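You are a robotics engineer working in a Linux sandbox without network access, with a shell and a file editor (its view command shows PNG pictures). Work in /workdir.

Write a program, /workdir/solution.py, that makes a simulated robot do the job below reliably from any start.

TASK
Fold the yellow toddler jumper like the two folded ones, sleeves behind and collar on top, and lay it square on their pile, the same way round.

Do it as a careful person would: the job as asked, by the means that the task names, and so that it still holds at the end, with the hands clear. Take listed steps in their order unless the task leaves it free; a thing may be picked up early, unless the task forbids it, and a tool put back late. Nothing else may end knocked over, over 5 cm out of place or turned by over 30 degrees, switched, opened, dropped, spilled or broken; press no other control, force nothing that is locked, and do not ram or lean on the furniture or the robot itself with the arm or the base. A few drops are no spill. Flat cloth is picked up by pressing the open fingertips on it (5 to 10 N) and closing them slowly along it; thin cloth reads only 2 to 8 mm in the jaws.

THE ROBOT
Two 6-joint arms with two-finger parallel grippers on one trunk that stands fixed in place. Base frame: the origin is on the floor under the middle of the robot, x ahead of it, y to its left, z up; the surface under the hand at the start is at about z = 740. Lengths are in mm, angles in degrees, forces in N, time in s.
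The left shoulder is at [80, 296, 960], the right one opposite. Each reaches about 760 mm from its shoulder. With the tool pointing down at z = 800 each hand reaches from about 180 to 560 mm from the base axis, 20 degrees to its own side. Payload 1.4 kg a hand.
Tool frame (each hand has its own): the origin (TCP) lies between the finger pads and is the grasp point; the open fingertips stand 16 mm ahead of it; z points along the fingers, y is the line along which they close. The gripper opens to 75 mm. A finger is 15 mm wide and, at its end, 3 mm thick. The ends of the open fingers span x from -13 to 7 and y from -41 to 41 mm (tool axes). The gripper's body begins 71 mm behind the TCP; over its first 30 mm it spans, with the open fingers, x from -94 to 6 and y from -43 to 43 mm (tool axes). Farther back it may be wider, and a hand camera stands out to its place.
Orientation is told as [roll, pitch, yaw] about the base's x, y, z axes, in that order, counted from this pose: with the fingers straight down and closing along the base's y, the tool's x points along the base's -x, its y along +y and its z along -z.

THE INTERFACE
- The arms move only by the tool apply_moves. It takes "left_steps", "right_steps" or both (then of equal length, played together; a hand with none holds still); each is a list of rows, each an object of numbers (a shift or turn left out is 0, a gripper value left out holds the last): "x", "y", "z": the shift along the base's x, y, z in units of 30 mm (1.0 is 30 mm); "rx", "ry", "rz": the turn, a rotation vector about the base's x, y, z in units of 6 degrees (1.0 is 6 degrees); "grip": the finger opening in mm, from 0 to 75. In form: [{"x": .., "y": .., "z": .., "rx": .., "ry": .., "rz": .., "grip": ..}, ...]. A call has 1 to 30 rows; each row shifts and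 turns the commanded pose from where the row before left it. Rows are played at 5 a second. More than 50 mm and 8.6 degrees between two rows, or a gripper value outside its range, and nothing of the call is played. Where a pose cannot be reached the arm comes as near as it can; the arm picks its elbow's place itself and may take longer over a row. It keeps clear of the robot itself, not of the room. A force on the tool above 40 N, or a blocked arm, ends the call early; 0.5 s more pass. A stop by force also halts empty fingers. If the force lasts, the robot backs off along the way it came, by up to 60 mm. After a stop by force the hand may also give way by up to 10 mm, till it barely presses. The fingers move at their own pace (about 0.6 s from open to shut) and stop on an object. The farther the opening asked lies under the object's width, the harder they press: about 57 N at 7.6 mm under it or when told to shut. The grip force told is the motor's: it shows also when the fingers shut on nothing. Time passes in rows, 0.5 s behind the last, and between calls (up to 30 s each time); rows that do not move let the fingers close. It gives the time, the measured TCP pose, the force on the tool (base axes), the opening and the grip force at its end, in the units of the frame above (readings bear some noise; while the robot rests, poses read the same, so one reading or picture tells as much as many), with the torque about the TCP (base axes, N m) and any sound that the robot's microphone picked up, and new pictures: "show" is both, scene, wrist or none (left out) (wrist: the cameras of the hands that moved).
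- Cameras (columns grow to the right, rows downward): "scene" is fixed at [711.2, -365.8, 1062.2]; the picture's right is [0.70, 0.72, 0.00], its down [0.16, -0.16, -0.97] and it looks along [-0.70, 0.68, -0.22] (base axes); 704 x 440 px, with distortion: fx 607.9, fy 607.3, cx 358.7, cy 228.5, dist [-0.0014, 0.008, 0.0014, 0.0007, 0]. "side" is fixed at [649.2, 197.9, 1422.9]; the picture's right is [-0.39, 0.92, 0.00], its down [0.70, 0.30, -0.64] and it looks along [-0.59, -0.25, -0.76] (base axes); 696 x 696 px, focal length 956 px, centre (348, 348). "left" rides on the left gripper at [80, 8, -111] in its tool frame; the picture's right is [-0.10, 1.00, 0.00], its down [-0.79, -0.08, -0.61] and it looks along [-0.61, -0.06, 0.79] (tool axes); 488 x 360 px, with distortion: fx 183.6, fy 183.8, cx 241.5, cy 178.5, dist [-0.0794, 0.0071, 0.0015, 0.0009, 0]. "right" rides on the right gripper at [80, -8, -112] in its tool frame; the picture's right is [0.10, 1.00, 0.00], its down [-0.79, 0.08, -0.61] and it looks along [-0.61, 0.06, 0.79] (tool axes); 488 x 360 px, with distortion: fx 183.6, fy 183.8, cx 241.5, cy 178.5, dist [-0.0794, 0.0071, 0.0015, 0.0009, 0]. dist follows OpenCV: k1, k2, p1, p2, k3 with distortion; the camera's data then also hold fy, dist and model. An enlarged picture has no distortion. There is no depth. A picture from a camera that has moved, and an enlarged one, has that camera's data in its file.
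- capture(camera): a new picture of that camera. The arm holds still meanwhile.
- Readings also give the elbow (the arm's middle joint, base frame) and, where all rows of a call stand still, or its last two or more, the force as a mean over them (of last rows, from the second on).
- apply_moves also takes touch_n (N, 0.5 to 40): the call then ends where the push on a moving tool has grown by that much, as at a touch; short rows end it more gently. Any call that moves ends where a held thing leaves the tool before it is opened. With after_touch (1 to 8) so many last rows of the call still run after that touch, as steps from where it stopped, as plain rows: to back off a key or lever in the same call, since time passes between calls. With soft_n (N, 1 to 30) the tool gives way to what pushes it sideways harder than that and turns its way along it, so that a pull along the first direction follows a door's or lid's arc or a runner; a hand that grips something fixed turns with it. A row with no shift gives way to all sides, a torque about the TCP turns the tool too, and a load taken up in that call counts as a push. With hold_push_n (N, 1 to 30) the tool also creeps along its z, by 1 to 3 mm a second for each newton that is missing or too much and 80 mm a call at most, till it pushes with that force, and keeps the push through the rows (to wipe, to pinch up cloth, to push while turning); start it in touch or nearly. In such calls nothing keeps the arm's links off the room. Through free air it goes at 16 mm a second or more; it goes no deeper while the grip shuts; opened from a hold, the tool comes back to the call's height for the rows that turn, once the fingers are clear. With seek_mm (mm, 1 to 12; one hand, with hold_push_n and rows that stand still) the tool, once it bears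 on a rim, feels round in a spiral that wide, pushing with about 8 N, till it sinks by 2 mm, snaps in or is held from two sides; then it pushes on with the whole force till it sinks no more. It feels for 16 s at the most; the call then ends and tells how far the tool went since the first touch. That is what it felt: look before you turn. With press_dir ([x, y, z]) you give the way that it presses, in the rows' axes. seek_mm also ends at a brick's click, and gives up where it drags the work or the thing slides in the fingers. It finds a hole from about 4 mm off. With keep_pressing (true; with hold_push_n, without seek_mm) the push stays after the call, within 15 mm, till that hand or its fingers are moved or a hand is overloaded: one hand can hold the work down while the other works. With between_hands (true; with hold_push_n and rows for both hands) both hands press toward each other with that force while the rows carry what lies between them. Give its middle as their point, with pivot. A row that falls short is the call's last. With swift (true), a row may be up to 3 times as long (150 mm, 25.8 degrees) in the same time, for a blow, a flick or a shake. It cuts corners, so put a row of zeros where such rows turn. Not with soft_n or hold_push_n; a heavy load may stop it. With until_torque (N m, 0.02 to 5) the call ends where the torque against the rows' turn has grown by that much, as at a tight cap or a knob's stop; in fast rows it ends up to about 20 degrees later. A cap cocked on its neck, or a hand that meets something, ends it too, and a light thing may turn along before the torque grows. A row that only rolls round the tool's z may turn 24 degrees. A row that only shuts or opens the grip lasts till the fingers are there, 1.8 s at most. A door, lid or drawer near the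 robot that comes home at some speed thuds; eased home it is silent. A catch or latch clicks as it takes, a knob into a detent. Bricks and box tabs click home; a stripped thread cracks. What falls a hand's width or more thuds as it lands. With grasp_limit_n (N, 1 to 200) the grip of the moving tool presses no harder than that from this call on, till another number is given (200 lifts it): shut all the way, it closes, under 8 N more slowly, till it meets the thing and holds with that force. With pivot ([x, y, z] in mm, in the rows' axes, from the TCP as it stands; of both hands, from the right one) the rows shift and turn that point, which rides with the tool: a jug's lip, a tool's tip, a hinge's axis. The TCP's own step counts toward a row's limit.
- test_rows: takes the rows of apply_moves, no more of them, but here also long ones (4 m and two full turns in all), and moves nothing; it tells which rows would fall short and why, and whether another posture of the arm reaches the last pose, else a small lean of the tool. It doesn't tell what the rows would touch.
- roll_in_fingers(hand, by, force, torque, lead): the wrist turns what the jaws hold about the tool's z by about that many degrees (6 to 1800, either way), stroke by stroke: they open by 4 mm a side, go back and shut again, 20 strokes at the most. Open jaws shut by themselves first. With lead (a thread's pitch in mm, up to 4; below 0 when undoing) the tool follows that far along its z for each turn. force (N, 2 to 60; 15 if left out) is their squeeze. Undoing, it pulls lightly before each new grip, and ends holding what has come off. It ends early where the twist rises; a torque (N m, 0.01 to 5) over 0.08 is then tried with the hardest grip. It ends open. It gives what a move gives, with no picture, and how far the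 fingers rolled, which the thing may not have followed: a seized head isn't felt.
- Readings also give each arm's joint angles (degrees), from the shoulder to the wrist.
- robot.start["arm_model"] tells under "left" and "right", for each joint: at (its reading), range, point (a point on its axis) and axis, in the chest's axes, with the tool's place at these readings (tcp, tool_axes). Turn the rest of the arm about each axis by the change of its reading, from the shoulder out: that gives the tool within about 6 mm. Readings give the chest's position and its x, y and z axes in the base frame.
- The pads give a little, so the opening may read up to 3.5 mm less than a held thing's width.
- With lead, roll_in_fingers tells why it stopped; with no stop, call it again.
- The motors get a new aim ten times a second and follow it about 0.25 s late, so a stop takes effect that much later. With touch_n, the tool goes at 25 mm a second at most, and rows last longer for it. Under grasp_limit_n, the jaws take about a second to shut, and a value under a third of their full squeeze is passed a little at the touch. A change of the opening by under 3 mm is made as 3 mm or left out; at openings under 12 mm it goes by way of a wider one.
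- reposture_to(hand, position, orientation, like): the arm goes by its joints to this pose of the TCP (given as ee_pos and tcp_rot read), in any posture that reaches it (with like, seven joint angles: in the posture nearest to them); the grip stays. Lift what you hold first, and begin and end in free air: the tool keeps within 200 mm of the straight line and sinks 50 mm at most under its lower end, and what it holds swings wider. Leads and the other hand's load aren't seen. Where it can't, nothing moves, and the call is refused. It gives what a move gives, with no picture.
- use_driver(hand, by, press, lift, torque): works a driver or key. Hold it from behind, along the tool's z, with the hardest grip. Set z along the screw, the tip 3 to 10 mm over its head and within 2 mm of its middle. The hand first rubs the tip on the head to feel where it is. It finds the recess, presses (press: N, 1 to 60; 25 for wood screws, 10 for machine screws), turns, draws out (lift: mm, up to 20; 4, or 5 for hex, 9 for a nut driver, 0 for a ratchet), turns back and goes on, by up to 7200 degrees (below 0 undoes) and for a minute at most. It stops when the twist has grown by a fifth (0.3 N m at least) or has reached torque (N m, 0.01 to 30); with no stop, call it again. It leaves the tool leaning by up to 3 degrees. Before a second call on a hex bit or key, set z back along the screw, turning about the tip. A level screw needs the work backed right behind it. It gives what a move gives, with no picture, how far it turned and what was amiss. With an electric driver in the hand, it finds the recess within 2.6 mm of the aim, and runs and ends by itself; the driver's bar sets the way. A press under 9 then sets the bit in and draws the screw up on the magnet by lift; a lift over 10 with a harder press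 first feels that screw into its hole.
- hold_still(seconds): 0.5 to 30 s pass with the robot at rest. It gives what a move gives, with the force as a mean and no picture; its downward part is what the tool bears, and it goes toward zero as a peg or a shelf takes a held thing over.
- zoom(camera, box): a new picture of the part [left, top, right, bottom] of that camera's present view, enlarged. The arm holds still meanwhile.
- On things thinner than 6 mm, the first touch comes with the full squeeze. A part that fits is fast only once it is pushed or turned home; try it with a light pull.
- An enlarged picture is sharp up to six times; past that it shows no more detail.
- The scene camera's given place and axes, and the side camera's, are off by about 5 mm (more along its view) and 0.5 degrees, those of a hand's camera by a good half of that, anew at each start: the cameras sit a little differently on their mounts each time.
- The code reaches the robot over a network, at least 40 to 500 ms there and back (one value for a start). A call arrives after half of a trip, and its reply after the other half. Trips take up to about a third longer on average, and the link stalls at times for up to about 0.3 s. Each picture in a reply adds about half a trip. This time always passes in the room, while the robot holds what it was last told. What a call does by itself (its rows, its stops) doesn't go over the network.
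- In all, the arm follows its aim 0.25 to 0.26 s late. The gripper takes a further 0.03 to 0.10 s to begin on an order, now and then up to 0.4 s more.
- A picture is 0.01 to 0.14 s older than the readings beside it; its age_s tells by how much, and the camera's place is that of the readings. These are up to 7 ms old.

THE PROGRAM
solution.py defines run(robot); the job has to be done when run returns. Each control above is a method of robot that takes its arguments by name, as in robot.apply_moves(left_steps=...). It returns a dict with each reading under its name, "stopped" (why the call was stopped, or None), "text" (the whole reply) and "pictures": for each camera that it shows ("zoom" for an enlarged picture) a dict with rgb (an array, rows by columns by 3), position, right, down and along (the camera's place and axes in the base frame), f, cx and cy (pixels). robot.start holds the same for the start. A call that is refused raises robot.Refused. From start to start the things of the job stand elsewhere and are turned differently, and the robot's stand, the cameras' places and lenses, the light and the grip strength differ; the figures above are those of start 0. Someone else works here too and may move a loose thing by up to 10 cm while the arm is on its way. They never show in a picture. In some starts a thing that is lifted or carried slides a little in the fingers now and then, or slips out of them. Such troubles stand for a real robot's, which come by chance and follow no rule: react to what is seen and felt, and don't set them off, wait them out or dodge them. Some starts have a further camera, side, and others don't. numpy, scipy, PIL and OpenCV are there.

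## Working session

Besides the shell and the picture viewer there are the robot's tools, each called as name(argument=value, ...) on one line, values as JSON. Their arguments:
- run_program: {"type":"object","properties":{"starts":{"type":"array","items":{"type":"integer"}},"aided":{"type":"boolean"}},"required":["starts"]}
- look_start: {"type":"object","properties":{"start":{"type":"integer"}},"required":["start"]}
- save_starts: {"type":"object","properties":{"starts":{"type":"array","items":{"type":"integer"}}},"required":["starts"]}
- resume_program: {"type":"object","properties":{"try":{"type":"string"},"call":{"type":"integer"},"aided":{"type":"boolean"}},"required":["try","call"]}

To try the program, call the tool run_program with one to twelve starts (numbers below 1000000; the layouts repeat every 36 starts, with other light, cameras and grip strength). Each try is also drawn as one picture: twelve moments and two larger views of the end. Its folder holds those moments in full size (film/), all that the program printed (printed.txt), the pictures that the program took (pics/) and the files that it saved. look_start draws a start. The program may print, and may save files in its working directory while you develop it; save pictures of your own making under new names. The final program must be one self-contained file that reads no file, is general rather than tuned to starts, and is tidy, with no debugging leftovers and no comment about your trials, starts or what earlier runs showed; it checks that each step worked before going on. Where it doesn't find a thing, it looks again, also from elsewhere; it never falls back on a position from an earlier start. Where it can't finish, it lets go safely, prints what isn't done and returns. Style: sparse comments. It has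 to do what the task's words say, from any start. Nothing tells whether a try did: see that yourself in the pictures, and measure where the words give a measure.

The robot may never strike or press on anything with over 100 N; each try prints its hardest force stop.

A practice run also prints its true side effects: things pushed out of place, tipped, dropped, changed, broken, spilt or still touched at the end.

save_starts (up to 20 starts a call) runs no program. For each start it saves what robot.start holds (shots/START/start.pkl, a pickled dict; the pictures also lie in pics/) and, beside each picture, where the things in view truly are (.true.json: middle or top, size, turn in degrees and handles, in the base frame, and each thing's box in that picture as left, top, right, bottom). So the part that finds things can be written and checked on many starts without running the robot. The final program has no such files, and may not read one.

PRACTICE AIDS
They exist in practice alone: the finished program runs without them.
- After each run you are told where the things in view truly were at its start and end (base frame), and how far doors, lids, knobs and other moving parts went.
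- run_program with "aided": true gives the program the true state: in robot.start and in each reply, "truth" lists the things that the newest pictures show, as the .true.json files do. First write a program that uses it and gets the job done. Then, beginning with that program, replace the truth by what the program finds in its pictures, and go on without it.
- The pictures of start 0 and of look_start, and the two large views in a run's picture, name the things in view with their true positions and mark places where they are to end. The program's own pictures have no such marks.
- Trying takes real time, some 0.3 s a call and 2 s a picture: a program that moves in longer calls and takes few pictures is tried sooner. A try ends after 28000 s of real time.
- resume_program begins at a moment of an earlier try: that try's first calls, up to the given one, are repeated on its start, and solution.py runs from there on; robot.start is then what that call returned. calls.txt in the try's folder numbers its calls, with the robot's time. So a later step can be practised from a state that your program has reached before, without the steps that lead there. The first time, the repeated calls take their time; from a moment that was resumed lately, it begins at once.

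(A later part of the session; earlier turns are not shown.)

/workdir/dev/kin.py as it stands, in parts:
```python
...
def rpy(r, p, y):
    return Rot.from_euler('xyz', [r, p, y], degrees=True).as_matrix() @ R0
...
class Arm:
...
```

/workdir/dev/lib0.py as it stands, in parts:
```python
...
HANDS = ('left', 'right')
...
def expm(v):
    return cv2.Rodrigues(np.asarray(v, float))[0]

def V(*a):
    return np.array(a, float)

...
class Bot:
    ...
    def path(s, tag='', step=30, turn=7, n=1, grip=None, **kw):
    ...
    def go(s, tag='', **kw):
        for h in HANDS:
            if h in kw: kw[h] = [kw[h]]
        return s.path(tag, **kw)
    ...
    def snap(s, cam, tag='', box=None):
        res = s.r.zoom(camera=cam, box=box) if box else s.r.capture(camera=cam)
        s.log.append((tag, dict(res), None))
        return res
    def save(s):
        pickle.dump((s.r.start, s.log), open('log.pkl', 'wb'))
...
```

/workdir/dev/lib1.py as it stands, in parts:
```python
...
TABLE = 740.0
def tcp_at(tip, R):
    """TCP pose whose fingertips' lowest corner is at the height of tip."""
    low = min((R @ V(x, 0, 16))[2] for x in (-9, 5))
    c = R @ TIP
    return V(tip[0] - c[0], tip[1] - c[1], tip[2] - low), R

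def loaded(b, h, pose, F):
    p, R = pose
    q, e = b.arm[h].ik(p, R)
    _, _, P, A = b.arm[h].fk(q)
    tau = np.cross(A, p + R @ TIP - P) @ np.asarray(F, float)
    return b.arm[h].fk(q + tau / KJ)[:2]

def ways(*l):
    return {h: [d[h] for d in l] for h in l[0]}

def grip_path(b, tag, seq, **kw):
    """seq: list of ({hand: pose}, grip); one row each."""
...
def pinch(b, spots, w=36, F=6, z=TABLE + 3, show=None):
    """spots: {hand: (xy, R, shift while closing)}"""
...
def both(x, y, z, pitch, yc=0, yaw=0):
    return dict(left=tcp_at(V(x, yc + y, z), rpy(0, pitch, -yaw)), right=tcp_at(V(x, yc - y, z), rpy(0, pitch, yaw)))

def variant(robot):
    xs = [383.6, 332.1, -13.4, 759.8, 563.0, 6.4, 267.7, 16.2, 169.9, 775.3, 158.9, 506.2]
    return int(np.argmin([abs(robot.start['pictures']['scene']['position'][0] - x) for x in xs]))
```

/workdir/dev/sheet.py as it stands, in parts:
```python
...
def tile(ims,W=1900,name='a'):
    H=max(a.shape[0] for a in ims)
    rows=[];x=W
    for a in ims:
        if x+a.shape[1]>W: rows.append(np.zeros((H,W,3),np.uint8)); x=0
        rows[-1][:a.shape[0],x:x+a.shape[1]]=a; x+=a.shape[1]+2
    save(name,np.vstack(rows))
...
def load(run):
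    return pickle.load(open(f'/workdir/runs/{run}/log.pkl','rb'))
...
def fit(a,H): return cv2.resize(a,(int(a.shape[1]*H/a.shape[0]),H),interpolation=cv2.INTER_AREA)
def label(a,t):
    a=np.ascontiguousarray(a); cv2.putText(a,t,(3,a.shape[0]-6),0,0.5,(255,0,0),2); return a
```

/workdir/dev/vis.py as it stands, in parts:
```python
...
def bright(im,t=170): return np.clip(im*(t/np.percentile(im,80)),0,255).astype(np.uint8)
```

```bash
cd /workdir/dev; cat e5.py; cat vis.py sheet.py dry.py kin.py
```

```text
def run(robot):
    b = Bot(robot)
    v = variant(robot)
    half, gyaw, eyaw = [(92, 0, 0), (125, 0, 0), (92, 45, 60), (125, 45, 60), (92, 65, 70), (125, 65, 70), (125, 0, 60), (92, 0, 60), (110, 0, 0), (140, 0, 0), (110, 45, 45), (140, 45, 45)][v]
    print('variant', v, half, gyaw, eyaw)
    if v < 6:
        for x, y, z, pt, yw in [(330, 150, 960, 0, 0), (430, 120, 930, -3, 0), (480, 130, 880, -8, 20), (300, 150, 940, 0, 30), (400, 250, 940, 0, 40), (450, 300, 880, 0, 60), (520, 120, 830, -20, 0), (420, 120, 800, 0, 0), (400, 320, 930, 0, 10), (450, 150, 1030, -27, 0), (500, 130, 830, -25, 50), (430, 120, 930, -3, 0)]:
            b.go('cal', **both(x, y, z, pt, yaw=yw), step=45, show='wrist')
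    edge = 588 + (92 - half) * 0.38
    xg = edge - (14 if gyaw == 0 else 12)
    pt = -32 if gyaw == 0 else -40
    b.go('over', **both(xg, half + 4, 775, pt, yaw=gyaw), grip=36, step=45, show='wrist')
    sh = 10 if gyaw == 0 else 4
    pinch(b, {'left': (V(xg, half + 4), rpy(0, pt, -gyaw), V(0, -sh)), 'right': (V(xg, -half - 4), rpy(0, pt, gyaw), V(0, sh))})
    y = half + 4 - sh
    b.path('lift', **ways(both(560, y, 850, -45, yaw=gyaw), both(570, y, 1000, -52, yaw=gyaw * .7), both(600, y, 1160, -70, yaw=gyaw * .5)), step=35, show='both')
    b.snap('side')
    xh = 610
    b.path('lay', **ways(both(xh + 10, y, 1140, -70, yaw=gyaw * .5), both(xh - 25, y, 1090, -60, yaw=gyaw * .5), both(xh - 200, y, 920, -35, yaw=eyaw * .7), both(xh - 290, y, 830, -15, yaw=eyaw),
                         both(xh - 350, y, 775, -5 if eyaw == 0 else -20, yaw=eyaw), both(xh - 360, y, 752, -3 if eyaw == 0 else -20, yaw=eyaw)), step=25, show='both')
    ep = -3 if eyaw == 0 else -20
    b.go('open', **both(xh - 361, y, 752, ep, yaw=eyaw), grip=30, n=2)
    b.go('up', **both(xh - 375, y + 10, 810, ep + 3, yaw=eyaw))
    b.go('look', **both(360, 150, 960, 0), grip=75, show='wrist')
    b.go('look', **both(450, 150, 990, -18), show='both')
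    b.snap('side')
    b.save()
import numpy as np, cv2, pickle, json
def project(pic, P):
    d = np.asarray(P,float) - pic['position']
    z = d @ pic['along']; zz=np.where(z>1,z,np.nan)
    x = d @ pic['right']/zz; y = d @ pic['down']/zz
    k = pic.get('dist')
    if k is not None:
        r2 = x*x+y*y; g = 1+k[0]*r2+k[1]*r2**2+k[4]*r2**3
        g=np.where(r2<5,g,np.nan)
        x, y = x*g+2*k[2]*x*y+k[3]*(r2+2*x*x), y*g+k[2]*(r2+2*y*y)+2*k[3]*x*y
    return np.stack([pic['f']*x+pic['cx'], pic.get('fy',pic['f'])*y+pic['cy']],-1)
def ortho(pic, z=742, xr=(100,750), yr=(-750,550), s=1.0):
    xs=np.arange(xr[1],xr[0],-s); ys=np.arange(yr[1],yr[0],-s)
    X,Y=np.meshgrid(xs,ys,indexing='ij')
    uv=np.nan_to_num(project(pic,np.stack([X,Y,np.full_like(X,z)],-1)),nan=-10).astype(np.float32)
    return cv2.remap(pic['rgb'],uv[...,0],uv[...,1],cv2.INTER_LINEAR)
def grid(im,xr=(100,750), yr=(-750,550), s=1.0,step=100):
    im=im.copy(); o=im.copy()
    for x in range(int(np.ceil(xr[0]/step)*step),int(xr[1]),step):
        r=int((xr[1]-x)/s); cv2.line(o,(0,r),(im.shape[1],r),(0,255,255),1); cv2.putText(im,str(x),(2,r-2),0,0.4,(0,255,255));cv2.putText(o,str(x),(2,r-2),0,0.4,(0,255,255))
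    for y in range(int(np.ceil(yr[0]/step)*step),int(yr[1]),step):
        c=int((yr[1]-y)/s); cv2.line(o,(c,0),(c,im.shape[0]),(0,255,255),1); cv2.putText(im,str(y),(c+2,12),0,0.4,(0,255,255));cv2.putText(o,str(y),(c+2,12),0,0.4,(0,255,255))
    return cv2.addWeighted(im,0.75,o,0.25,0)
def mark(im,p,xr=(100,750), yr=(-750,550), s=1.0,col=(255,0,0)):
    cv2.circle(im,(int((yr[1]-p[1])/s),int((xr[1]-p[0])/s)),3,col,-1)
def save(name,im): cv2.imwrite('/workdir/v/'+name+'.png',im[:,:,::-1])
def bright(im,t=170): return np.clip(im*(t/np.percentile(im,80)),0,255).astype(np.uint8)
import sys, pickle, numpy as np, cv2
from vis import *
def sheet(run, cams=('scene','side','left','right','zoom'), sel=None, H=300, W=1900, name='a', tags=None):
    st,log=pickle.load(open(f'/workdir/runs/{run}/log.pkl','rb'))
    ims=[]
    for i,(tag,r,c) in enumerate(log,1):
        if sel and not sel(i): continue
        if tags and not any(t in tag for t in tags): continue
        for cam in cams:
            if cam in r.get('pictures',{}):
                a=bright(r['pictures'][cam]['rgb'],150)
                a=cv2.resize(a,(int(a.shape[1]*H/a.shape[0]),H),interpolation=cv2.INTER_AREA)
                cv2.putText(a,f'{i} {tag} {cam}',(3,14),0,0.5,(255,0,0),2); ims.append(a)
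    tile(ims,W,name)
def tile(ims,W=1900,name='a'):
    H=max(a.shape[0] for a in ims)
    rows=[];x=W
    for a in ims:
        if x+a.shape[1]>W: rows.append(np.zeros((H,W,3),np.uint8)); x=0
        rows[-1][:a.shape[0],x:x+a.shape[1]]=a; x+=a.shape[1]+2
    save(name,np.vstack(rows))
if __name__=='__main__':
    import glob,os
    run=os.path.basename(sorted(glob.glob(f'/workdir/runs/{sys.argv[1]}*'))[-1])
    cams=sys.argv[2].split(',') if len(sys.argv)>2 else ('scene','side','left','right','zoom')
    H=int(sys.argv[3]) if len(sys.argv)>3 else 290
    lo,hi=(int(sys.argv[4]),int(sys.argv[5])) if len(sys.argv)>5 else (0,9999)
    sheet(run,cams,H=H,sel=lambda i:lo<=i<=hi)
def load(run):
    return pickle.load(open(f'/workdir/runs/{run}/log.pkl','rb'))
def pics(run,tag,cam):
    return [r['pictures'][cam] for t,r,c in load(run)[1] if t==tag and cam in r.get('pictures',{})]
def fit(a,H): return cv2.resize(a,(int(a.shape[1]*H/a.shape[0]),H),interpolation=cv2.INTER_AREA)
def label(a,t):
    a=np.ascontiguousarray(a); cv2.putText(a,t,(3,a.shape[0]-6),0,0.5,(255,0,0),2); return a
import sys, pickle, os, numpy as np
os.chdir('/tmp')
src=open('/workdir/solution.py').read()
class Fake:
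    def __init__(s,st): s.start=st
    def apply_moves(s,**k): return dict(s.start)
    def capture(s,**k): return dict(s.start)
    zoom=capture
for i in map(int,sys.argv[1:]):
    g={}; exec(src,g)
    try: g['run'](Fake(pickle.load(open(f'/workdir/shots/{i}/start.pkl','rb'))))
    except RuntimeError as e: print(i,e)
import numpy as np, cv2, pickle
from scipy.spatial.transform import Rotation as Rot
R0 = np.diag([-1.0, 1.0, -1.0])
def rpy(r, p, y):
    return Rot.from_euler('xyz', [r, p, y], degrees=True).as_matrix() @ R0
def expm(v): return cv2.Rodrigues(np.asarray(v, float))[0]
def rotvec(R): return Rot.from_matrix(R).as_rotvec()
IDX=[0,1,3,4,5,6]
class Arm:
    def __init__(s, start, hand):
        m = start['arm_model'][hand]
        s.q0 = np.radians(np.array(m['at'])[IDX])
        s.lim = np.radians(np.array(m['range'])[IDX])
        s.pt = np.array(m['point'])[IDX] + start['chest position']
        s.ax = np.array(m['axis'])[IDX]; s.ax/=np.linalg.norm(s.ax,axis=1)[:,None]
        s.p0 = np.array(m['tcp']) + start['chest position']
        u,_,v=np.linalg.svd(np.array(m['tool_axes']).T); s.R0=u@v
    def fk(s, q, full=False):
        R = np.eye(3); t = np.zeros(3); P=[];A=[]
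        for i in range(6):
            P.append(R@s.pt[i]+t); A.append(R@s.ax[i])
            E = expm(s.ax[i]*(q[i]-s.q0[i]))
            t = R@(s.pt[i]-E@s.pt[i])+t; R = R@E
        p=R@s.p0+t
        if full: return p,R@s.R0,np.array(P),np.array(A)
        return p,R@s.R0
    def ik(s, p, R, q=None, margin=0.0, it=40):
        if q is None:
            q=s.q0.copy()
            b=s.pt[0]; az=np.arctan2(p[1]-b[1],p[0]-b[0]); q[0]=az*s.ax[0][2]
            q[1:5]=np.radians([40,90,50,90])
        q=np.array(q,float)
        for _ in range(it):
            pp,RR,P,A=s.fk(q,True)
            e=np.r_[p-pp,200*rotvec(R@RR.T)]
            if np.abs(e).max()<0.2: break
            J=np.vstack([np.cross(A,pp-P).T,200*A.T])
            dq=np.linalg.solve(J.T@J+100*np.eye(6),J.T@e)
            dq*=min(1,0.4/np.abs(dq).max())
            q=np.clip(q+dq,s.lim[:,0]+margin,s.lim[:,1]-margin)
        return q,np.linalg.norm(e)
if __name__=='__main__':
    st=pickle.load(open('../shots/0/start.pkl','rb'))
    a=Arm(st,'right')
    _,log=pickle.load(open('../runs/004_start0/log.pkl','rb'))
    for tag,r,c in log:
        if c:
            p,R=a.fk(np.radians(np.array(r['right_joint angles'])[IDX])); print(np.round(p-r['right_ee_pos'],1), np.round(np.degrees(rotvec(R@rpy(*r['right_tcp_rot']).T)),2))
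    p,R,P,A=a.fk(np.radians([0,0,90,90,90,0]),True); print(np.round(P,1),np.round(A,3),p,np.round(R,3))
    for z in [755,850,950,1050,1150,1250]:
        print('z',z,' pitch range (yaw 0) rows x, cols y')
        ys=[-600,-450,-300,-150,0,150,300]
        print('     ',''.join('%12d'%y for y in ys))
        for x in range(200,751,75):
            row=''
            for y in ys:
                ok=[pt for pt in range(-110,41,10) if a.ik(np.array([x,y,z],float),rpy(0,pt,0),margin=0.03)[1]<1]
                row+='%12s'%('%d..%d'%(min(ok),max(ok)) if ok else '-')
            print('%5d'%x,row)
```

View /workdir/start0/pics/000_scene.png

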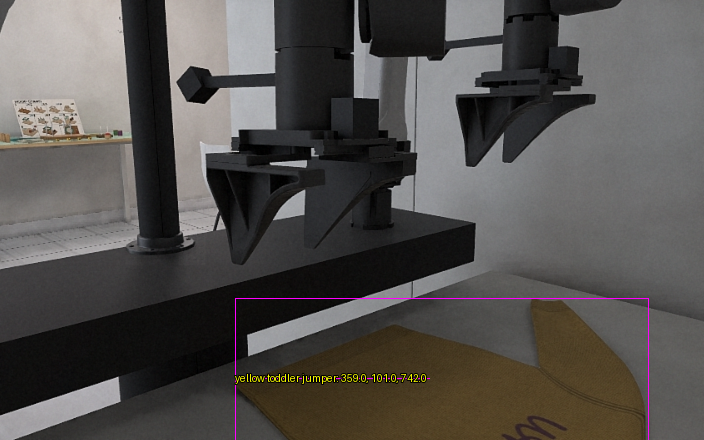

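View /workdir/start0/pics/000_side.png

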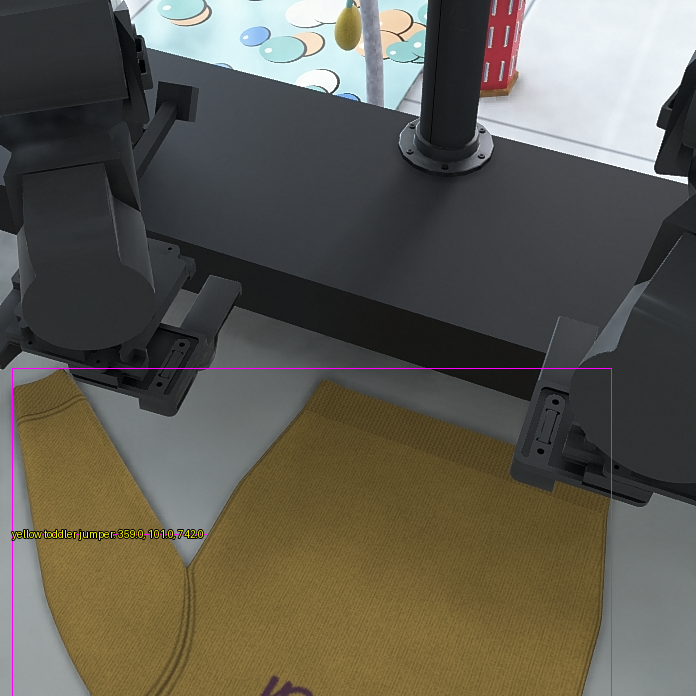

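```bash
cd /workdir; ls v; ls runs/009_start8 runs/009_start8/film; cat shots/8/pics/*scene.true.json | head -120
```

```text
a.png
m.png
m0.png
m1.png
m2.png
runs/009_start8:
calls.txt
film
film.png
log.pkl
log.txt
pics
printed.txt
solution.py

runs/009_start8/film:
00_0s.png
01_6s.png
02_12s.png
03_12s.png
04_18s.png
05_23s.png
06_30s.png
07_34s.png
08_41s.png
09_41s.png
10_48s.png
11_48s.png
{"time_s": 0.0, "things": [{"name": "yellow toddler jumper", "centre": [413.0, 0.0, 742.0], "corners": [[312.0, -354.0, 742.0], [498.0, -247.0, 741.0], [498.0, 247.0, 741.0], [312.0, 354.0, 742.0]], "top_z": 750.0, "own_corners": [[312.0, 353.0, 746.0], [312.0, -353.0, 746.0], [555.0, -165.0, 741.0], [555.0, 164.0, 741.0]], "lies_open": 1.0, "neck": [596.0, 0.0, 742.0], "box": [269, 242, 649, 459]}, {"name": "folded toddler jumper", "centre": [352.0, -504.0, 778.0], "size": [184.0, 183.0, 26.0], "yaw": -89.0, "tilt": 0, "foot_top_z": [766.0, 791.0]}, {"name": "folded toddler jumper", "centre": [346.0, -497.0, 753.0], "size": [184.0, 183.0, 26.0], "yaw": -91.0, "tilt": 0, "foot_top_z": [739.0, 767.0]}]}
```

```bash
cd /workdir/dev; python3 - <<'E'
from sheet import *
ims=[]
for s in (152,188,44):
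    run='009_start%d'%s
    st,log=load(run)
    for tag,r,c in log:
        if tag in('lift','lay','look','') :
            for cam in ('scene','side'):
                if cam in r.get('pictures',{}): ims.append(label(fit(bright(r['pictures'][cam]['rgb'],150),260),f'{s} {tag} {cam}'))
tile(ims,1900)
E
```

```text
(no output)
```

View /workdir/v/a.png

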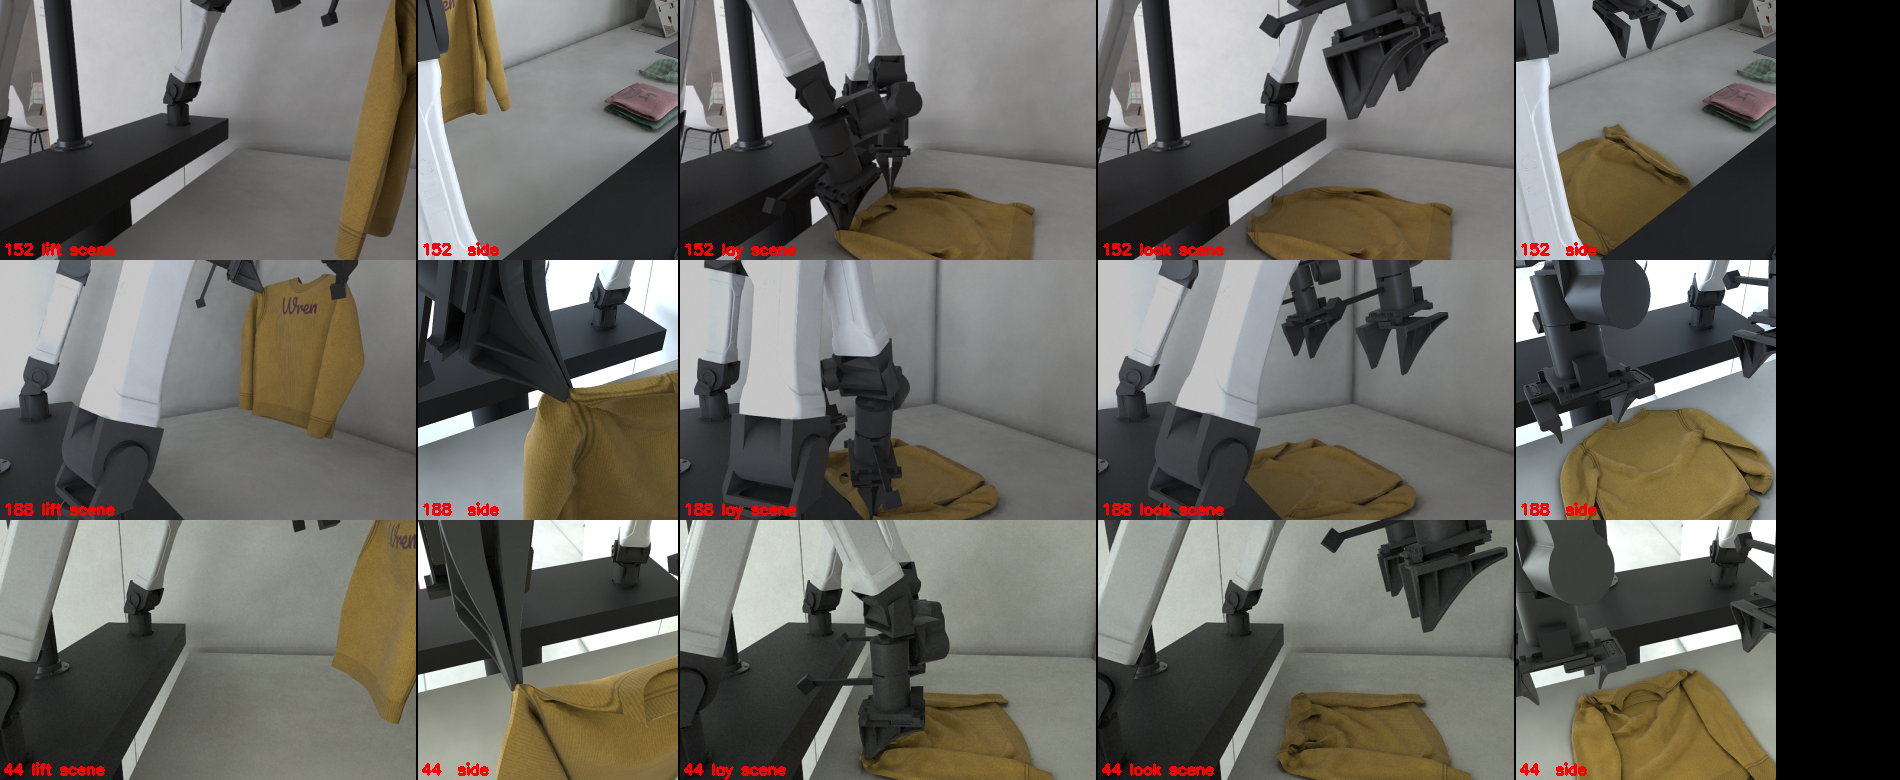

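View /workdir/runs/009_start188/film.png

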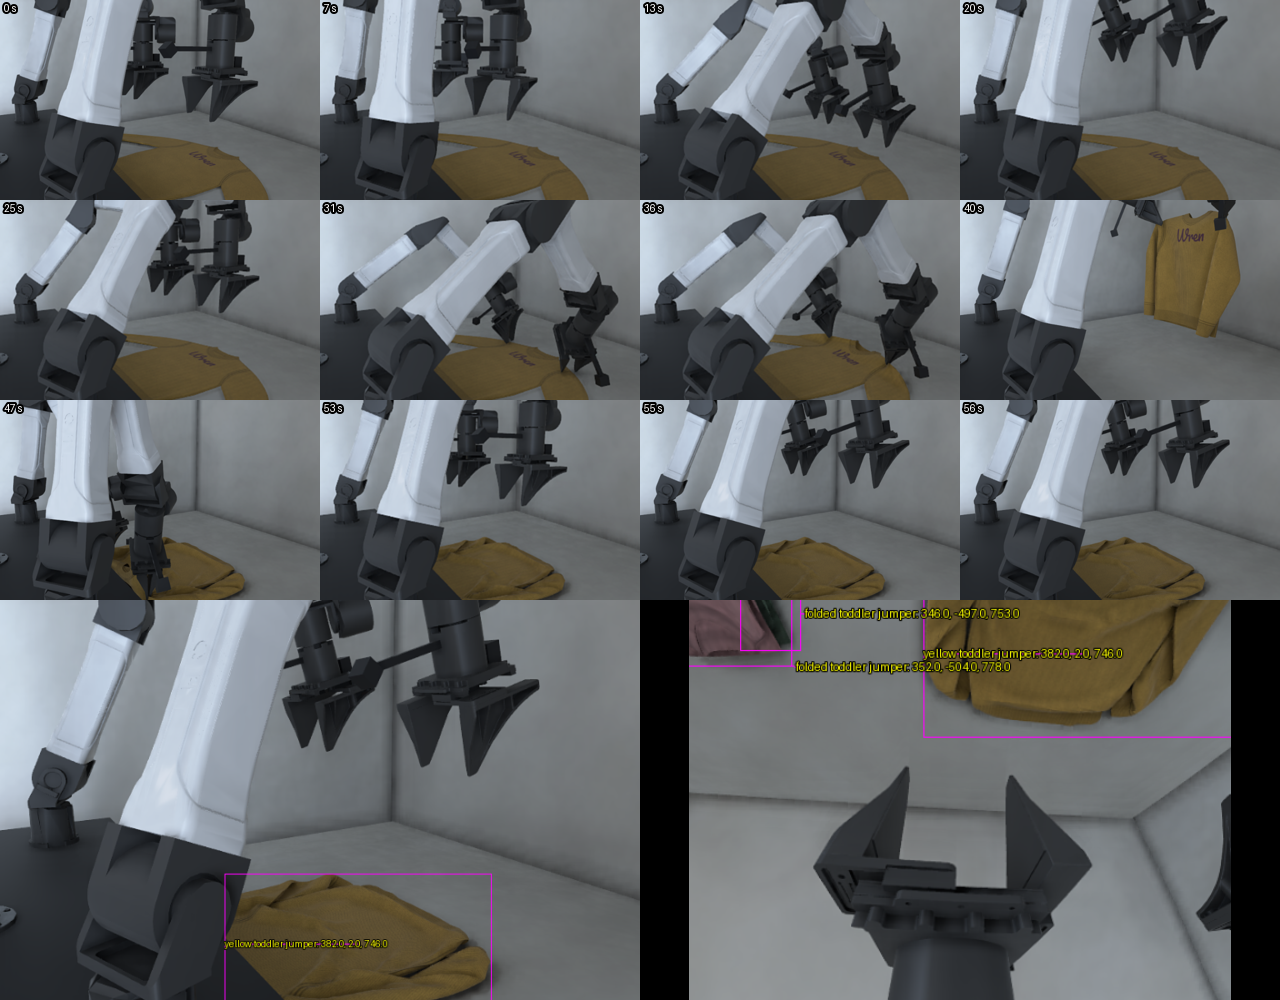

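```bash
cd /workdir/dev; cat > t1.py <<'E'
from kin import *
st=pickle.load(open('../shots/0/start.pkl','rb'))
A=Arm(st,'right')
def ori(az,a,s):
    return Rot.from_euler('z',az,degrees=True).as_matrix()@Rot.from_euler('y',-a,degrees=True).as_matrix()@rpy(0,0,s*90)
def ik(p,R):
    best=None
    for az in (-1.5,-0.7,0.3,1.0):
        for q5 in (40,140):
            q=np.array([az,*np.radians([30,60,30,q5]),0.])
            q,e=A.ik(np.array(p,float),R,q,margin=0.03,it=60)
            if e<1: return np.degrees(q).round().astype(int)
for s in (-1,1):
  for az in (0,-15,-30,15) :
    for a in (0,30,45,60):
        R=ori(az,a,s)
        print(s,'az',az,'tilt',a,*[str(ik(p,R)) for p in ([450,-30,770],[450,-150,770],[240,-454,830],[240,-604,830],[340,-604,830])],sep=' | ')
E
python3 t1.py; cd ..; python3 - <<'E'
import json,glob
seen={}
for i in range(36):
    th={}
    for f in glob.glob(f'shots/{i}/pics/*.true.json'):
        for t in json.load(open(f))['things']:
            if 'neck' in t: th['neck']=t['neck'][:2]
            elif t['centre'][2]>770 and 'folded' in t['name']: th['pile']=t['centre'][:2]+[t['yaw']]
    print(i,th,end='; ')
E
```

```text
-1 | az | 0 | tilt | 0 | None | [ 15  42  97  41  90 105] | [-48  10 130  40  90  42] | [-63  33  96  50  90  27] | [-51  45  76  59  90  39]
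-1 | az | 0 | tilt | 30 | None | [ 19  30 131  -9  99 107] | [-64   1 148  17  63  29] | [-74  28 111  32  61  18] | [-61  34 102  28  64  33]
-1 | az | 0 | tilt | 45 | None | [ 21  33 143 -39 105 105] | [-73   4 154   5  48  24] | [-80  30 115  25  46  14] | [-65  33 111  12  50  33]
-1 | az | 0 | tilt | 60 | [ 43  46 133 -51 126 115] | [ 23  46 149 -72 110 102] | [-80  14 157  -8  32  20] | [-84  35 118  17  31  12] | [-69  36 119  -7  36  38]
-1 | az | -15 | tilt | 0 | None | None | [-49   8 132  39  90  56] | [-64  32  98  50  90  41] | [-52  43  80  57  90  53]
-1 | az | -15 | tilt | 30 | None | None | [-63  -6 155  10  68  46] | [-75  22 120  21  64  34] | [-60  28 112  18  69  49]
-1 | az | -15 | tilt | 45 | None | None | [-72  -4 165  -9  54  43] | [-80  23 129   6  50  33] | [-64  27 124  -4  58  51]
-1 | az | -15 | tilt | 60 | None | None | [-80  10 172 -39  39  44] | [-85  28 135 -14  36  37] | [-67  32 133 -31  47  57]
-1 | az | -30 | tilt | 0 | None | None | [-51   6 135  39  90  69] | [-65  30 101  49  90  55] | [-53  41  84  56  90  67]
-1 | az | -30 | tilt | 30 | None | None | [-60 -13 161   5  75  63] | [-74  17 129  11  70  50] | [-58  24 120   9  76  65]
-1 | az | -30 | tilt | 45 | None | None | None | [-79  17 140 -11  58  51] | [-61  23 133 -17  69  67]
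-1 | az | -30 | tilt | 60 | None | None | None | [-83  25 148 -39  46  56] | [-64  29 143 -48  61  72]
-1 | az | 15 | tilt | 0 | [ 30  54  75  51  90 105] | [15 44 93 43 90 90] | [-46  11 129  40  90  29] | [-61  34  95  51  90  14] | [-50  46  74  60  90  25]
-1 | az | 15 | tilt | 30 | [ 33  37 115  -2  99 105] | [ 15  31 129 -10  90  90] | [-63   7 140  26  61  14] | [-73  34 101  44  60   2] | [-60  40  91  41  61  17]
-1 | az | 15 | tilt | 45 | [ 34  38 129 -30 104 104] | [ 15  34 142 -41  90  90] | [-71  12 142  21  45   5] | [-78  38 101  44  45  -5] | [-65  41  96  33  46  14]
-1 | az | 15 | tilt | 60 | [ 36  47 136 -61 108 101] | [ 15  46 148 -75  90  90] | [-77  22 142  21  30  -5] | [-82  45  98  49  31 -14] | [-68  45  99  25  31  13]
1 | az | 0 | tilt | 0 | [ 39  64  55  61  90 -51] | [ 26  48  85  46  90 -64] | None | None | None
1 | az | 0 | tilt | 30 | [ 46  47  95  16 111 -48] | [ 32  35 120  -1 105 -61] | None | None | None
1 | az | 0 | tilt | 45 | [ 49  47 107  -7 122 -51] | [ 35  37 131 -27 114 -63] | None | None | None
1 | az | 0 | tilt | 60 | [ 52  51 114 -32 133 -57] | [ 38  45 138 -57 122 -68] | None | None | None
1 | az | -15 | tilt | 0 | [ 38  67  50  64  90 -37] | [ 26  50  82  48  90 -49] | [ -30    0  141   39   90 -105] | None | None
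1 | az | -15 | tilt | 30 | [ 46  53  83  28 116 -33] | [ 34  39 111   9 112 -45] | [ -39  -23  167    8   78 -111] | None | None
1 | az | -15 | tilt | 45 | [ 50  52  93  12 130 -33] | [ 38  40 121 -12 124 -47] | None | None | None
1 | az | -15 | tilt | 60 | [ 53  55  99  -7 143 -39] | [ 41  46 127 -37 136 -53] | None | None | [ -56   26  150  -48   55 -113]
1 | az | -30 | tilt | 0 | [ 37  69  45  66  90 -23] | [ 25  52  79  50  90 -35] | [-30   3 138  39  90 -90] | [ -53   22  113   44   90 -113] | [ -41   35   93   52   90 -101]
1 | az | -30 | tilt | 30 | [ 46  60  69  43 119 -16] | [ 34  44 101  21 117 -29] | [-30 -21 167   4  90 -90] | [ -60    7  143    4   76 -116] | [ -44   18  129    4   83 -102]
1 | az | -30 | tilt | 45 | [ 50  61  74  35 134 -14] | [ 38  45 108   7 131 -29] | None | [ -64    8  156  -23   67 -116] | [ -46   17  143  -24   79 -101]
1 | az | -30 | tilt | 60 | [ 53  64  76  28 149 -14] | [ 42  49 113 -10 146 -33] | None | [ -68   21  165  -59   58 -112] | [-48  27 153 -58  75 -99]
1 | az | 15 | tilt | 0 | [ 40  61  61  58  90 -65] | [ 27  46  89  44  90 -78] | None | None | None
1 | az | 15 | tilt | 30 | [ 44  43 104   6 104 -64] | [ 30  32 126  -7  97 -77] | None | None | None
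1 | az | 15 | tilt | 45 | [ 47  43 117 -20 112 -66] | [ 31  35 138 -37 102 -78] | None | None | None
1 | az | 15 | tilt | 60 | [ 49  49 125 -49 119 -71] | [ 33  46 145 -70 105 -81] | None | None | None
0 {'neck': [542.0, 100.0], 'pile': [302.0, -454.0, -89.0]}; 1 {'neck': [625.0, 1.0], 'pile': [352.0, -554.0, -89.0]}; 2 {'neck': [613.0, 75.0]}; 3 {'neck': [649.0, -48.0], 'pile': [352.0, -604.0, -89.0]}; 4 {'neck': [624.0, -4.0]}; 5 {'neck': [563.0, 58.0], 'pile': [302.0, -504.0, -89.0]}; 6 {'neck': [646.0, -100.0], 'pile': [402.0, -604.0, -89.0]}; 7 {'neck': [596.0, 50.0]}; 8 {'neck': [596.0, 0.0], 'pile': [352.0, -504.0, -89.0]}; 9 {'neck': [546.0, -100.0], 'pile': [302.0, -604.0, -89.0]}; 10 {'neck': [646.0, -50.0], 'pile': [402.0, -554.0, -89.0]}; 11 {'neck': [546.0, 50.0], 'pile': [302.0, -454.0, -89.0]}; 12 {'neck': [646.0, 50.0]}; 13 {'neck': [596.0, -50.0], 'pile': [352.0, -554.0, -89.0]}; 14 {'neck': [546.0, -50.0], 'pile': [302.0, -554.0, -89.0]}; 15 {'neck': [646.0, -100.0], 'pile': [402.0, -604.0, -89.0]}; 16 {'neck': [596.0, 50.0], 'pile': [352.0, -454.0, -89.0]}; 17 {'neck': [596.0, 0.0], 'pile': [352.0, -504.0, -89.0]}; 18 {'neck': [546.0, -100.0], 'pile': [302.0, -604.0, -89.0]}; 19 {'neck': [646.0, -50.0], 'pile': [402.0, -554.0, -89.0]}; 20 {'neck': [546.0, 50.0], 'pile': [302.0, -454.0, -89.0]}; 21 {'neck': [646.0, 50.0], 'pile': [402.0, -454.0, -89.0]}; 22 {'neck': [596.0, -50.0], 'pile': [352.0, -554.0, -89.0]}; 23 {'neck': [546.0, -50.0], 'pile': [302.0, -554.0, -89.0]}; 24 {'neck': [596.0, 0.0], 'pile': [352.0, -504.0, -89.0]}; 25 {'neck': [546.0, -100.0], 'pile': [302.0, -604.0, -89.0]}; 26 {'neck': [646.0, -50.0], 'pile': [402.0, -554.0, -89.0]}; 27 {'neck': [546.0, 50.0], 'pile': [302.0, -454.0, -89.0]}; 28 {'neck': [646.0, 50.0], 'pile': [402.0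, -454.0, -89.0]}; 29 {'neck': [596.0, -50.0], 'pile': [352.0, -554.0, -89.0]}; 30 {'neck': [546.0, -50.0]}; 31 {'neck': [546.0, 50.0], 'pile': [302.0, -454.0, -89.0]}; 32 {'neck': [646.0, 50.0], 'pile': [402.0, -454.0, -89.0]}; 33 {'neck': [596.0, -50.0]}; 34 {'neck': [546.0, -50.0], 'pile': [302.0, -554.0, -89.0]}; 35 {'neck': [546.0, -50.0], 'pile': [302.0, -554.0, -89.0]}; 
```

```bash
cd /workdir/dev; cat >> lib1.py <<'E'


def turn(axis, deg):
    return expm(np.radians(deg) * np.asarray(axis, float) / np.linalg.norm(axis))

SIDE = dict(left=1, right=-1)

def reach(b, h, tip, R, axis=None):
    """Pose at tip, leaned away from the arm's base as far as it takes."""
    tip = np.asarray(tip, float)
    d = tip - b.arm[h].pt[0]; d[2] = 0; d /= np.linalg.norm(d)
    for a in range(0, 75, 3):
        pose = tcp_at(tip, turn(np.cross(d, [0, 0, 1]) if axis is None else axis, a) @ R)
        if b.arm[h].ik(pose[0] + 10 * d, pose[1], margin=0.06)[1] < 1:
            return pose
    raise RuntimeError('no reach %s %s' % (h, tip))

def park(b, h, z=930):
    return tcp_at(V(330, SIDE[h] * 330, z), rpy(0, 0, 0))

def survey(b, tag, x=380, yc=0):
    b.go(tag, **both(x - 40, 130, 960, 0, yc), grip=0, step=45, show='wrist')
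    b.go(tag, **both(x + 90, 130, 960, -8, yc), step=45, show='both')
    b.snap('side', tag)
E
cat > e6.py <<'E'
def sleeve(b, h, J, kind):
    g = SIDE[h]
    P = lambda s, y, z: V(*J(s, g * y), TABLE + z)
    if kind == 'elbow':
        s0, y0, yaw = 178, 255, 0
    else:
        s0, y0, yaw = 252, 348, -53
    R = rpy(0, 0, g * yaw)
    o = 'right' if h == 'left' else 'left'
    b.go('to', **{h: tcp_at(P(s0, y0, 120), R), o: park(b, o)}, grip=50, step=45)
    b.go('over', **{h: tcp_at(P(s0, y0, 30), R)})
    pinch(b, {h: (P(s0, y0, 0)[:2], R, V(0, 0))}, w=50 if yaw else 36)
    r = y0 - 92
    arc = lambda a, k: P(s0, 92 + r * k * np.cos(np.radians(a)), 8 + r * k * np.sin(np.radians(a)))
    way = [(arc(a, k), yaw) for a, k in ((25, .96), (55, .92), (90, .9))]
    if kind != 'short':
        way += [(arc(a, k), yaw) for a, k in ((125, .94), (155, .98), (174, 1))]
    if kind == 'classic':
        way += [(P(200, -90, 110), yaw), (P(160, -10, 185), yaw / 2), (P(250, 10, 95), 0), (P(325, 25, 14), 0)]
    if kind == 'short':
        way += [(P(170, -5, 200), yaw / 2), (P(250, 10, 95), 0), (P(325, 25, 14), 0)]
    if kind == 'zigzag':
        way += [(P(215, -70, 100), yaw), (P(252, 28, 18), yaw)]
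    poses = [reach(b, h, p, rpy(0, 0, g * w)) for p, w in way]
    if kind in ('classic', 'zigzag'):
        b.path('sleeve1', **{h: poses[:6]}, step=30, show='scene'); poses = poses[6:]
        b.snap('side', 'sleeve1')
    b.path('sleeve', **{h: poses}, step=30)
    b.go('open', **{h: poses[-1]}, grip=40, n=2)
    b.go('up', **{h: (poses[-1][0] + V(0, 0, 80), poses[-1][1])}, show='wrist')

def corner(b, h, J):
    g = SIDE[h]
    P = lambda s, y, z: V(*J(s, g * y), TABLE + z)
    R = rpy(0, 0, 0)
    o = 'right' if h == 'left' else 'left'
    b.go('to', **{h: tcp_at(P(345, 126, 100), R), o: park(b, o)}, grip=36, step=45)
    b.go('over', **{h: tcp_at(P(345, 126, 30), R)}, show='wrist')
    pinch(b, {h: (P(345, 126, 0)[:2], R, V(0, 0))})
    poses = [tcp_at(P(345, y, z), R) for y, z in ((90, 45), (60, 35), (42, 14))]
    b.path('corner', **{h: poses}, step=15)
    b.go('open', **{h: poses[-1]}, grip=25, n=2)
    b.go('up', **{h: (poses[-1][0] + V(0, -g * 10, 60), poses[-1][1])}, show='wrist')

def half(b, J):
    x0 = J(355, 0)[0]; x1 = J(28, 0)[0]; y = 62
    b.go('to', **both(x0 + 40, 110, 860, -25, yaw=70), grip=40, step=45)
    b.go('over', **both(x0, y, 775, -33, yaw=88), show='wrist')
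    pinch(b, {h: (V(x0, g * y), rpy(0, -33, -88 * g), V(0, 0)) for h, g in SIDE.items()}, w=40, z=TABLE + 5)
    r = (x1 - x0) / 2
    way = [both(x0 + r - r * k * np.cos(np.radians(a)), y, TABLE + 8 + 20 * a / 180 + r * k * np.sin(np.radians(a)), -33 - 7 * a / 180, yaw=88 - 20 * a / 180)
           for a, k in ((25, .95), (55, .88), (90, .88), (125, .92), (155, .97), (180, 1))]
    b.path('half', **ways(*way), step=25)
    b.go('open', **way[-1], grip=30, n=2)
    b.go('up', **both(x1 + 5, y + 20, 830, -40, yaw=68))

def carry(b, edge, yc, pile, az=12, tilt=55, depth=50):
    ori = lambda t: turn([0, 0, 1], az) @ turn([0, 1, 0], -t) @ rpy(0, 0, -90)
    def at(x, y, z, t, w):
        R = ori(t)
        low = R @ V(-3, 0, 16) - w / 2 * R[:, 1] * np.sign(R[2, 1])
        return V(x, y, z) - low, R
    b.go('to', left=park(b, 'left'), right=at(edge - 40, yc, 850, tilt - 15, 75), grip=75, step=45)
    b.go('down', right=at(edge - 25, yc, 760, tilt, 75), show='wrist')
    F = V(0, 0, -3)
    b.go('down', right=loaded(b, 'right', at(edge - 22, yc, 742, tilt, 75), F), n=3)
    b.go('in', right=loaded(b, 'right', at(edge + depth - 25, yc, 742, tilt, 75), F), step=10, show='both')
    b.snap('side', 'in')
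    x = edge + depth - 25
    grip_path(b, 'clamp', [(dict(right=loaded(b, 'right', at(x, yc, 742 + 4 * k, tilt, 75 * (1 - k)), F * (1 - k))), 75 * (1 - k)) for k in np.linspace(0, 1, 8)[1:]], show='both')
    b.path('lift', right=[at(x + 20, yc, 830, tilt, 0), at(x + 20, yc - 30, 960, tilt - 10, 0)], step=25, show='both')
    b.snap('side', 'lift')
    xe = pile[0] - 92 + depth - 25
    b.path('carry', right=[at(xe + 120, (yc + pile[1]) / 2, 970, tilt - 10, 0), at(xe + 110, pile[1], 960, tilt - 10, 0)], step=30, show='both')
    b.snap('side', 'carry')
    b.path('lay', right=[at(xe + 70, pile[1], 880, tilt - 5, 0), at(xe, pile[1], 800, tilt, 0)], step=15, show='both')
    b.snap('side', 'lay')
    grip_path(b, 'let', [(dict(right=at(xe, pile[1], 798, tilt, w)), w) for w in (20, 40, 55)])
    b.go('out', right=at(xe - 45, pile[1], 798, tilt, 55), step=10)
    b.go('out', right=at(xe - 50, pile[1], 880, tilt - 20, 55), show='wrist')
    b.go('look', right=tcp_at(V(pile[0] + 30, pile[1], 950), rpy(0, 0, -30)), grip=0, show='both')
    b.snap('side', 'end')

def flip(b, hf, tw, pitch=-40):
    xg = 588 + (92 - hf) * 0.38 - 12
    b.go('over', **both(xg, hf + 4, 775, -40, yaw=65), grip=36, step=45, show='wrist')
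    pinch(b, {h: (V(xg, g * (hf + 4)), rpy(0, -40, -65 * g), V(0, -4 * g)) for h, g in SIDE.items()})
    at = lambda x, z, yaw, pt: {h: reach(b, h, V(x, g * hf, z), rpy(0, pt, -yaw * g), axis=[0, -1, 0]) for h, g in SIDE.items()}
    b.path('lift', **ways(at(560, 830, 65 + tw * .4, -40), at(530, 950, 65 + tw, pitch), at(540, 1050, 65 + tw, pitch), at(600, 1150, 65 + tw, pitch)), step=35, show='both')
    b.snap('side', 'lift')
    b.path('lay', **ways(at(610, 1120, 65 + tw, pitch), at(590, 1090, 65 + tw, pitch), at(520, 1045, 65 + tw, pitch), at(420, 930, 65 + tw, pitch), at(330, 830, 75 + tw / 2, -33), at(260, 770, 88, -25), at(245, 750, 88, -25)), step=25, show='both')
    b.go('open', **at(244, 750, 88, -25), grip=30, n=2)
    b.go('up', **at(235, 810, 88, -22))
    survey(b, 'flipped', 420)

def run(robot):
    b = Bot(robot)
    v = variant(robot)
    J = lambda s, y: V(601 - s, y)
    try:
        if v < 7:
            kind, first = [('classic', 0), ('zigzag', 0), ('short', 0), ('elbow', 0), ('classic', 1), ('zigzag', 1), ('elbow', 1)][v]
            print('variant', v, kind, first)
            if first:
                for h in HANDS: corner(b, h, J)
            for h in HANDS: sleeve(b, h, J, kind)
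            survey(b, 'sleeves')
            if not first:
                for h in HANDS: corner(b, h, J)
                survey(b, 'corners')
            half(b, J)
            survey(b, 'halved', 420)
            carry(b, 405, 0, (352, -504))
        else:
            a = [(125, 10), (125, 25), (125, 40), (95, 35), (145, 35)][v - 7]
            print('variant', v, a)
            flip(b, *a)
    finally:
        b.save()
E
cat lib0.py lib1.py e6.py > ../solution.py; python3 dry.py 8 44 80 116 152 188 224 260 296 332 368 404
```

```text
variant 0 classic 0
8 unreachable halved left [462.20161745 130.         976.36010307] [21.54705716 49.24786275 34.03677973 86.85408441 91.95818714 21.46114485]
variant 1 zigzag 0
44 unreachable halved left [462.20161745 130.         976.36010307] [21.54705716 49.24786275 34.03677973 86.85408441 91.95818714 21.46114485]
variant 2 short 0
80 unreachable halved left [462.20161745 130.         976.36010307] [21.54705716 49.24786275 34.03677973 86.85408441 91.95818714 21.46114485]
variant 3 elbow 0
116 unreachable up left [418.83697302 -68.9212714  861.31645385] [42.37373656 73.91542258 13.76978503 85.63622889 89.6554191  42.48102526]
variant 4 classic 1
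152 unreachable halved left [462.20161745 130.         976.36010307] [21.54705716 49.24786275 34.03677973 86.85408441 91.95818714 21.46114485]
variant 5 zigzag 1
188 unreachable halved left [462.20161745 130.         976.36010307] [21.54705716 49.24786275 34.03677973 86.85408441 91.95818714 21.46114485]
variant 6 elbow 1
224 unreachable up left [418.83697302 -68.9212714  861.31645385] [42.37373656 73.91542258 13.76978503 85.63622889 89.6554191  42.48102526]
variant 7 (125, 10)
260 unreachable flipped left [462.20161745 130.         976.36010307] [21.54705716 49.24786275 34.03677973 86.85408441 91.95818714 21.46114485]
variant 8 (125, 25)
296 unreachable flipped left [462.20161745 130.         976.36010307] [21.54705716 49.24786275 34.03677973 86.85408441 91.95818714 21.46114485]
variant 9 (125, 40)
332 unreachable flipped left [462.20161745 130.         976.36010307] [21.54705716 49.24786275 34.03677973 86.85408441 91.95818714 21.46114485]
variant 10 (95, 35)
368 unreachable flipped left [462.20161745 130.         976.36010307] [21.54705716 49.24786275 34.03677973 86.85408441 91.95818714 21.46114485]
variant 11 (145, 35)
404 unreachable flipped left [462.20161745 130.         976.36010307] [21.54705716 49.24786275 34.03677973 86.85408441 91.95818714 21.46114485]
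```

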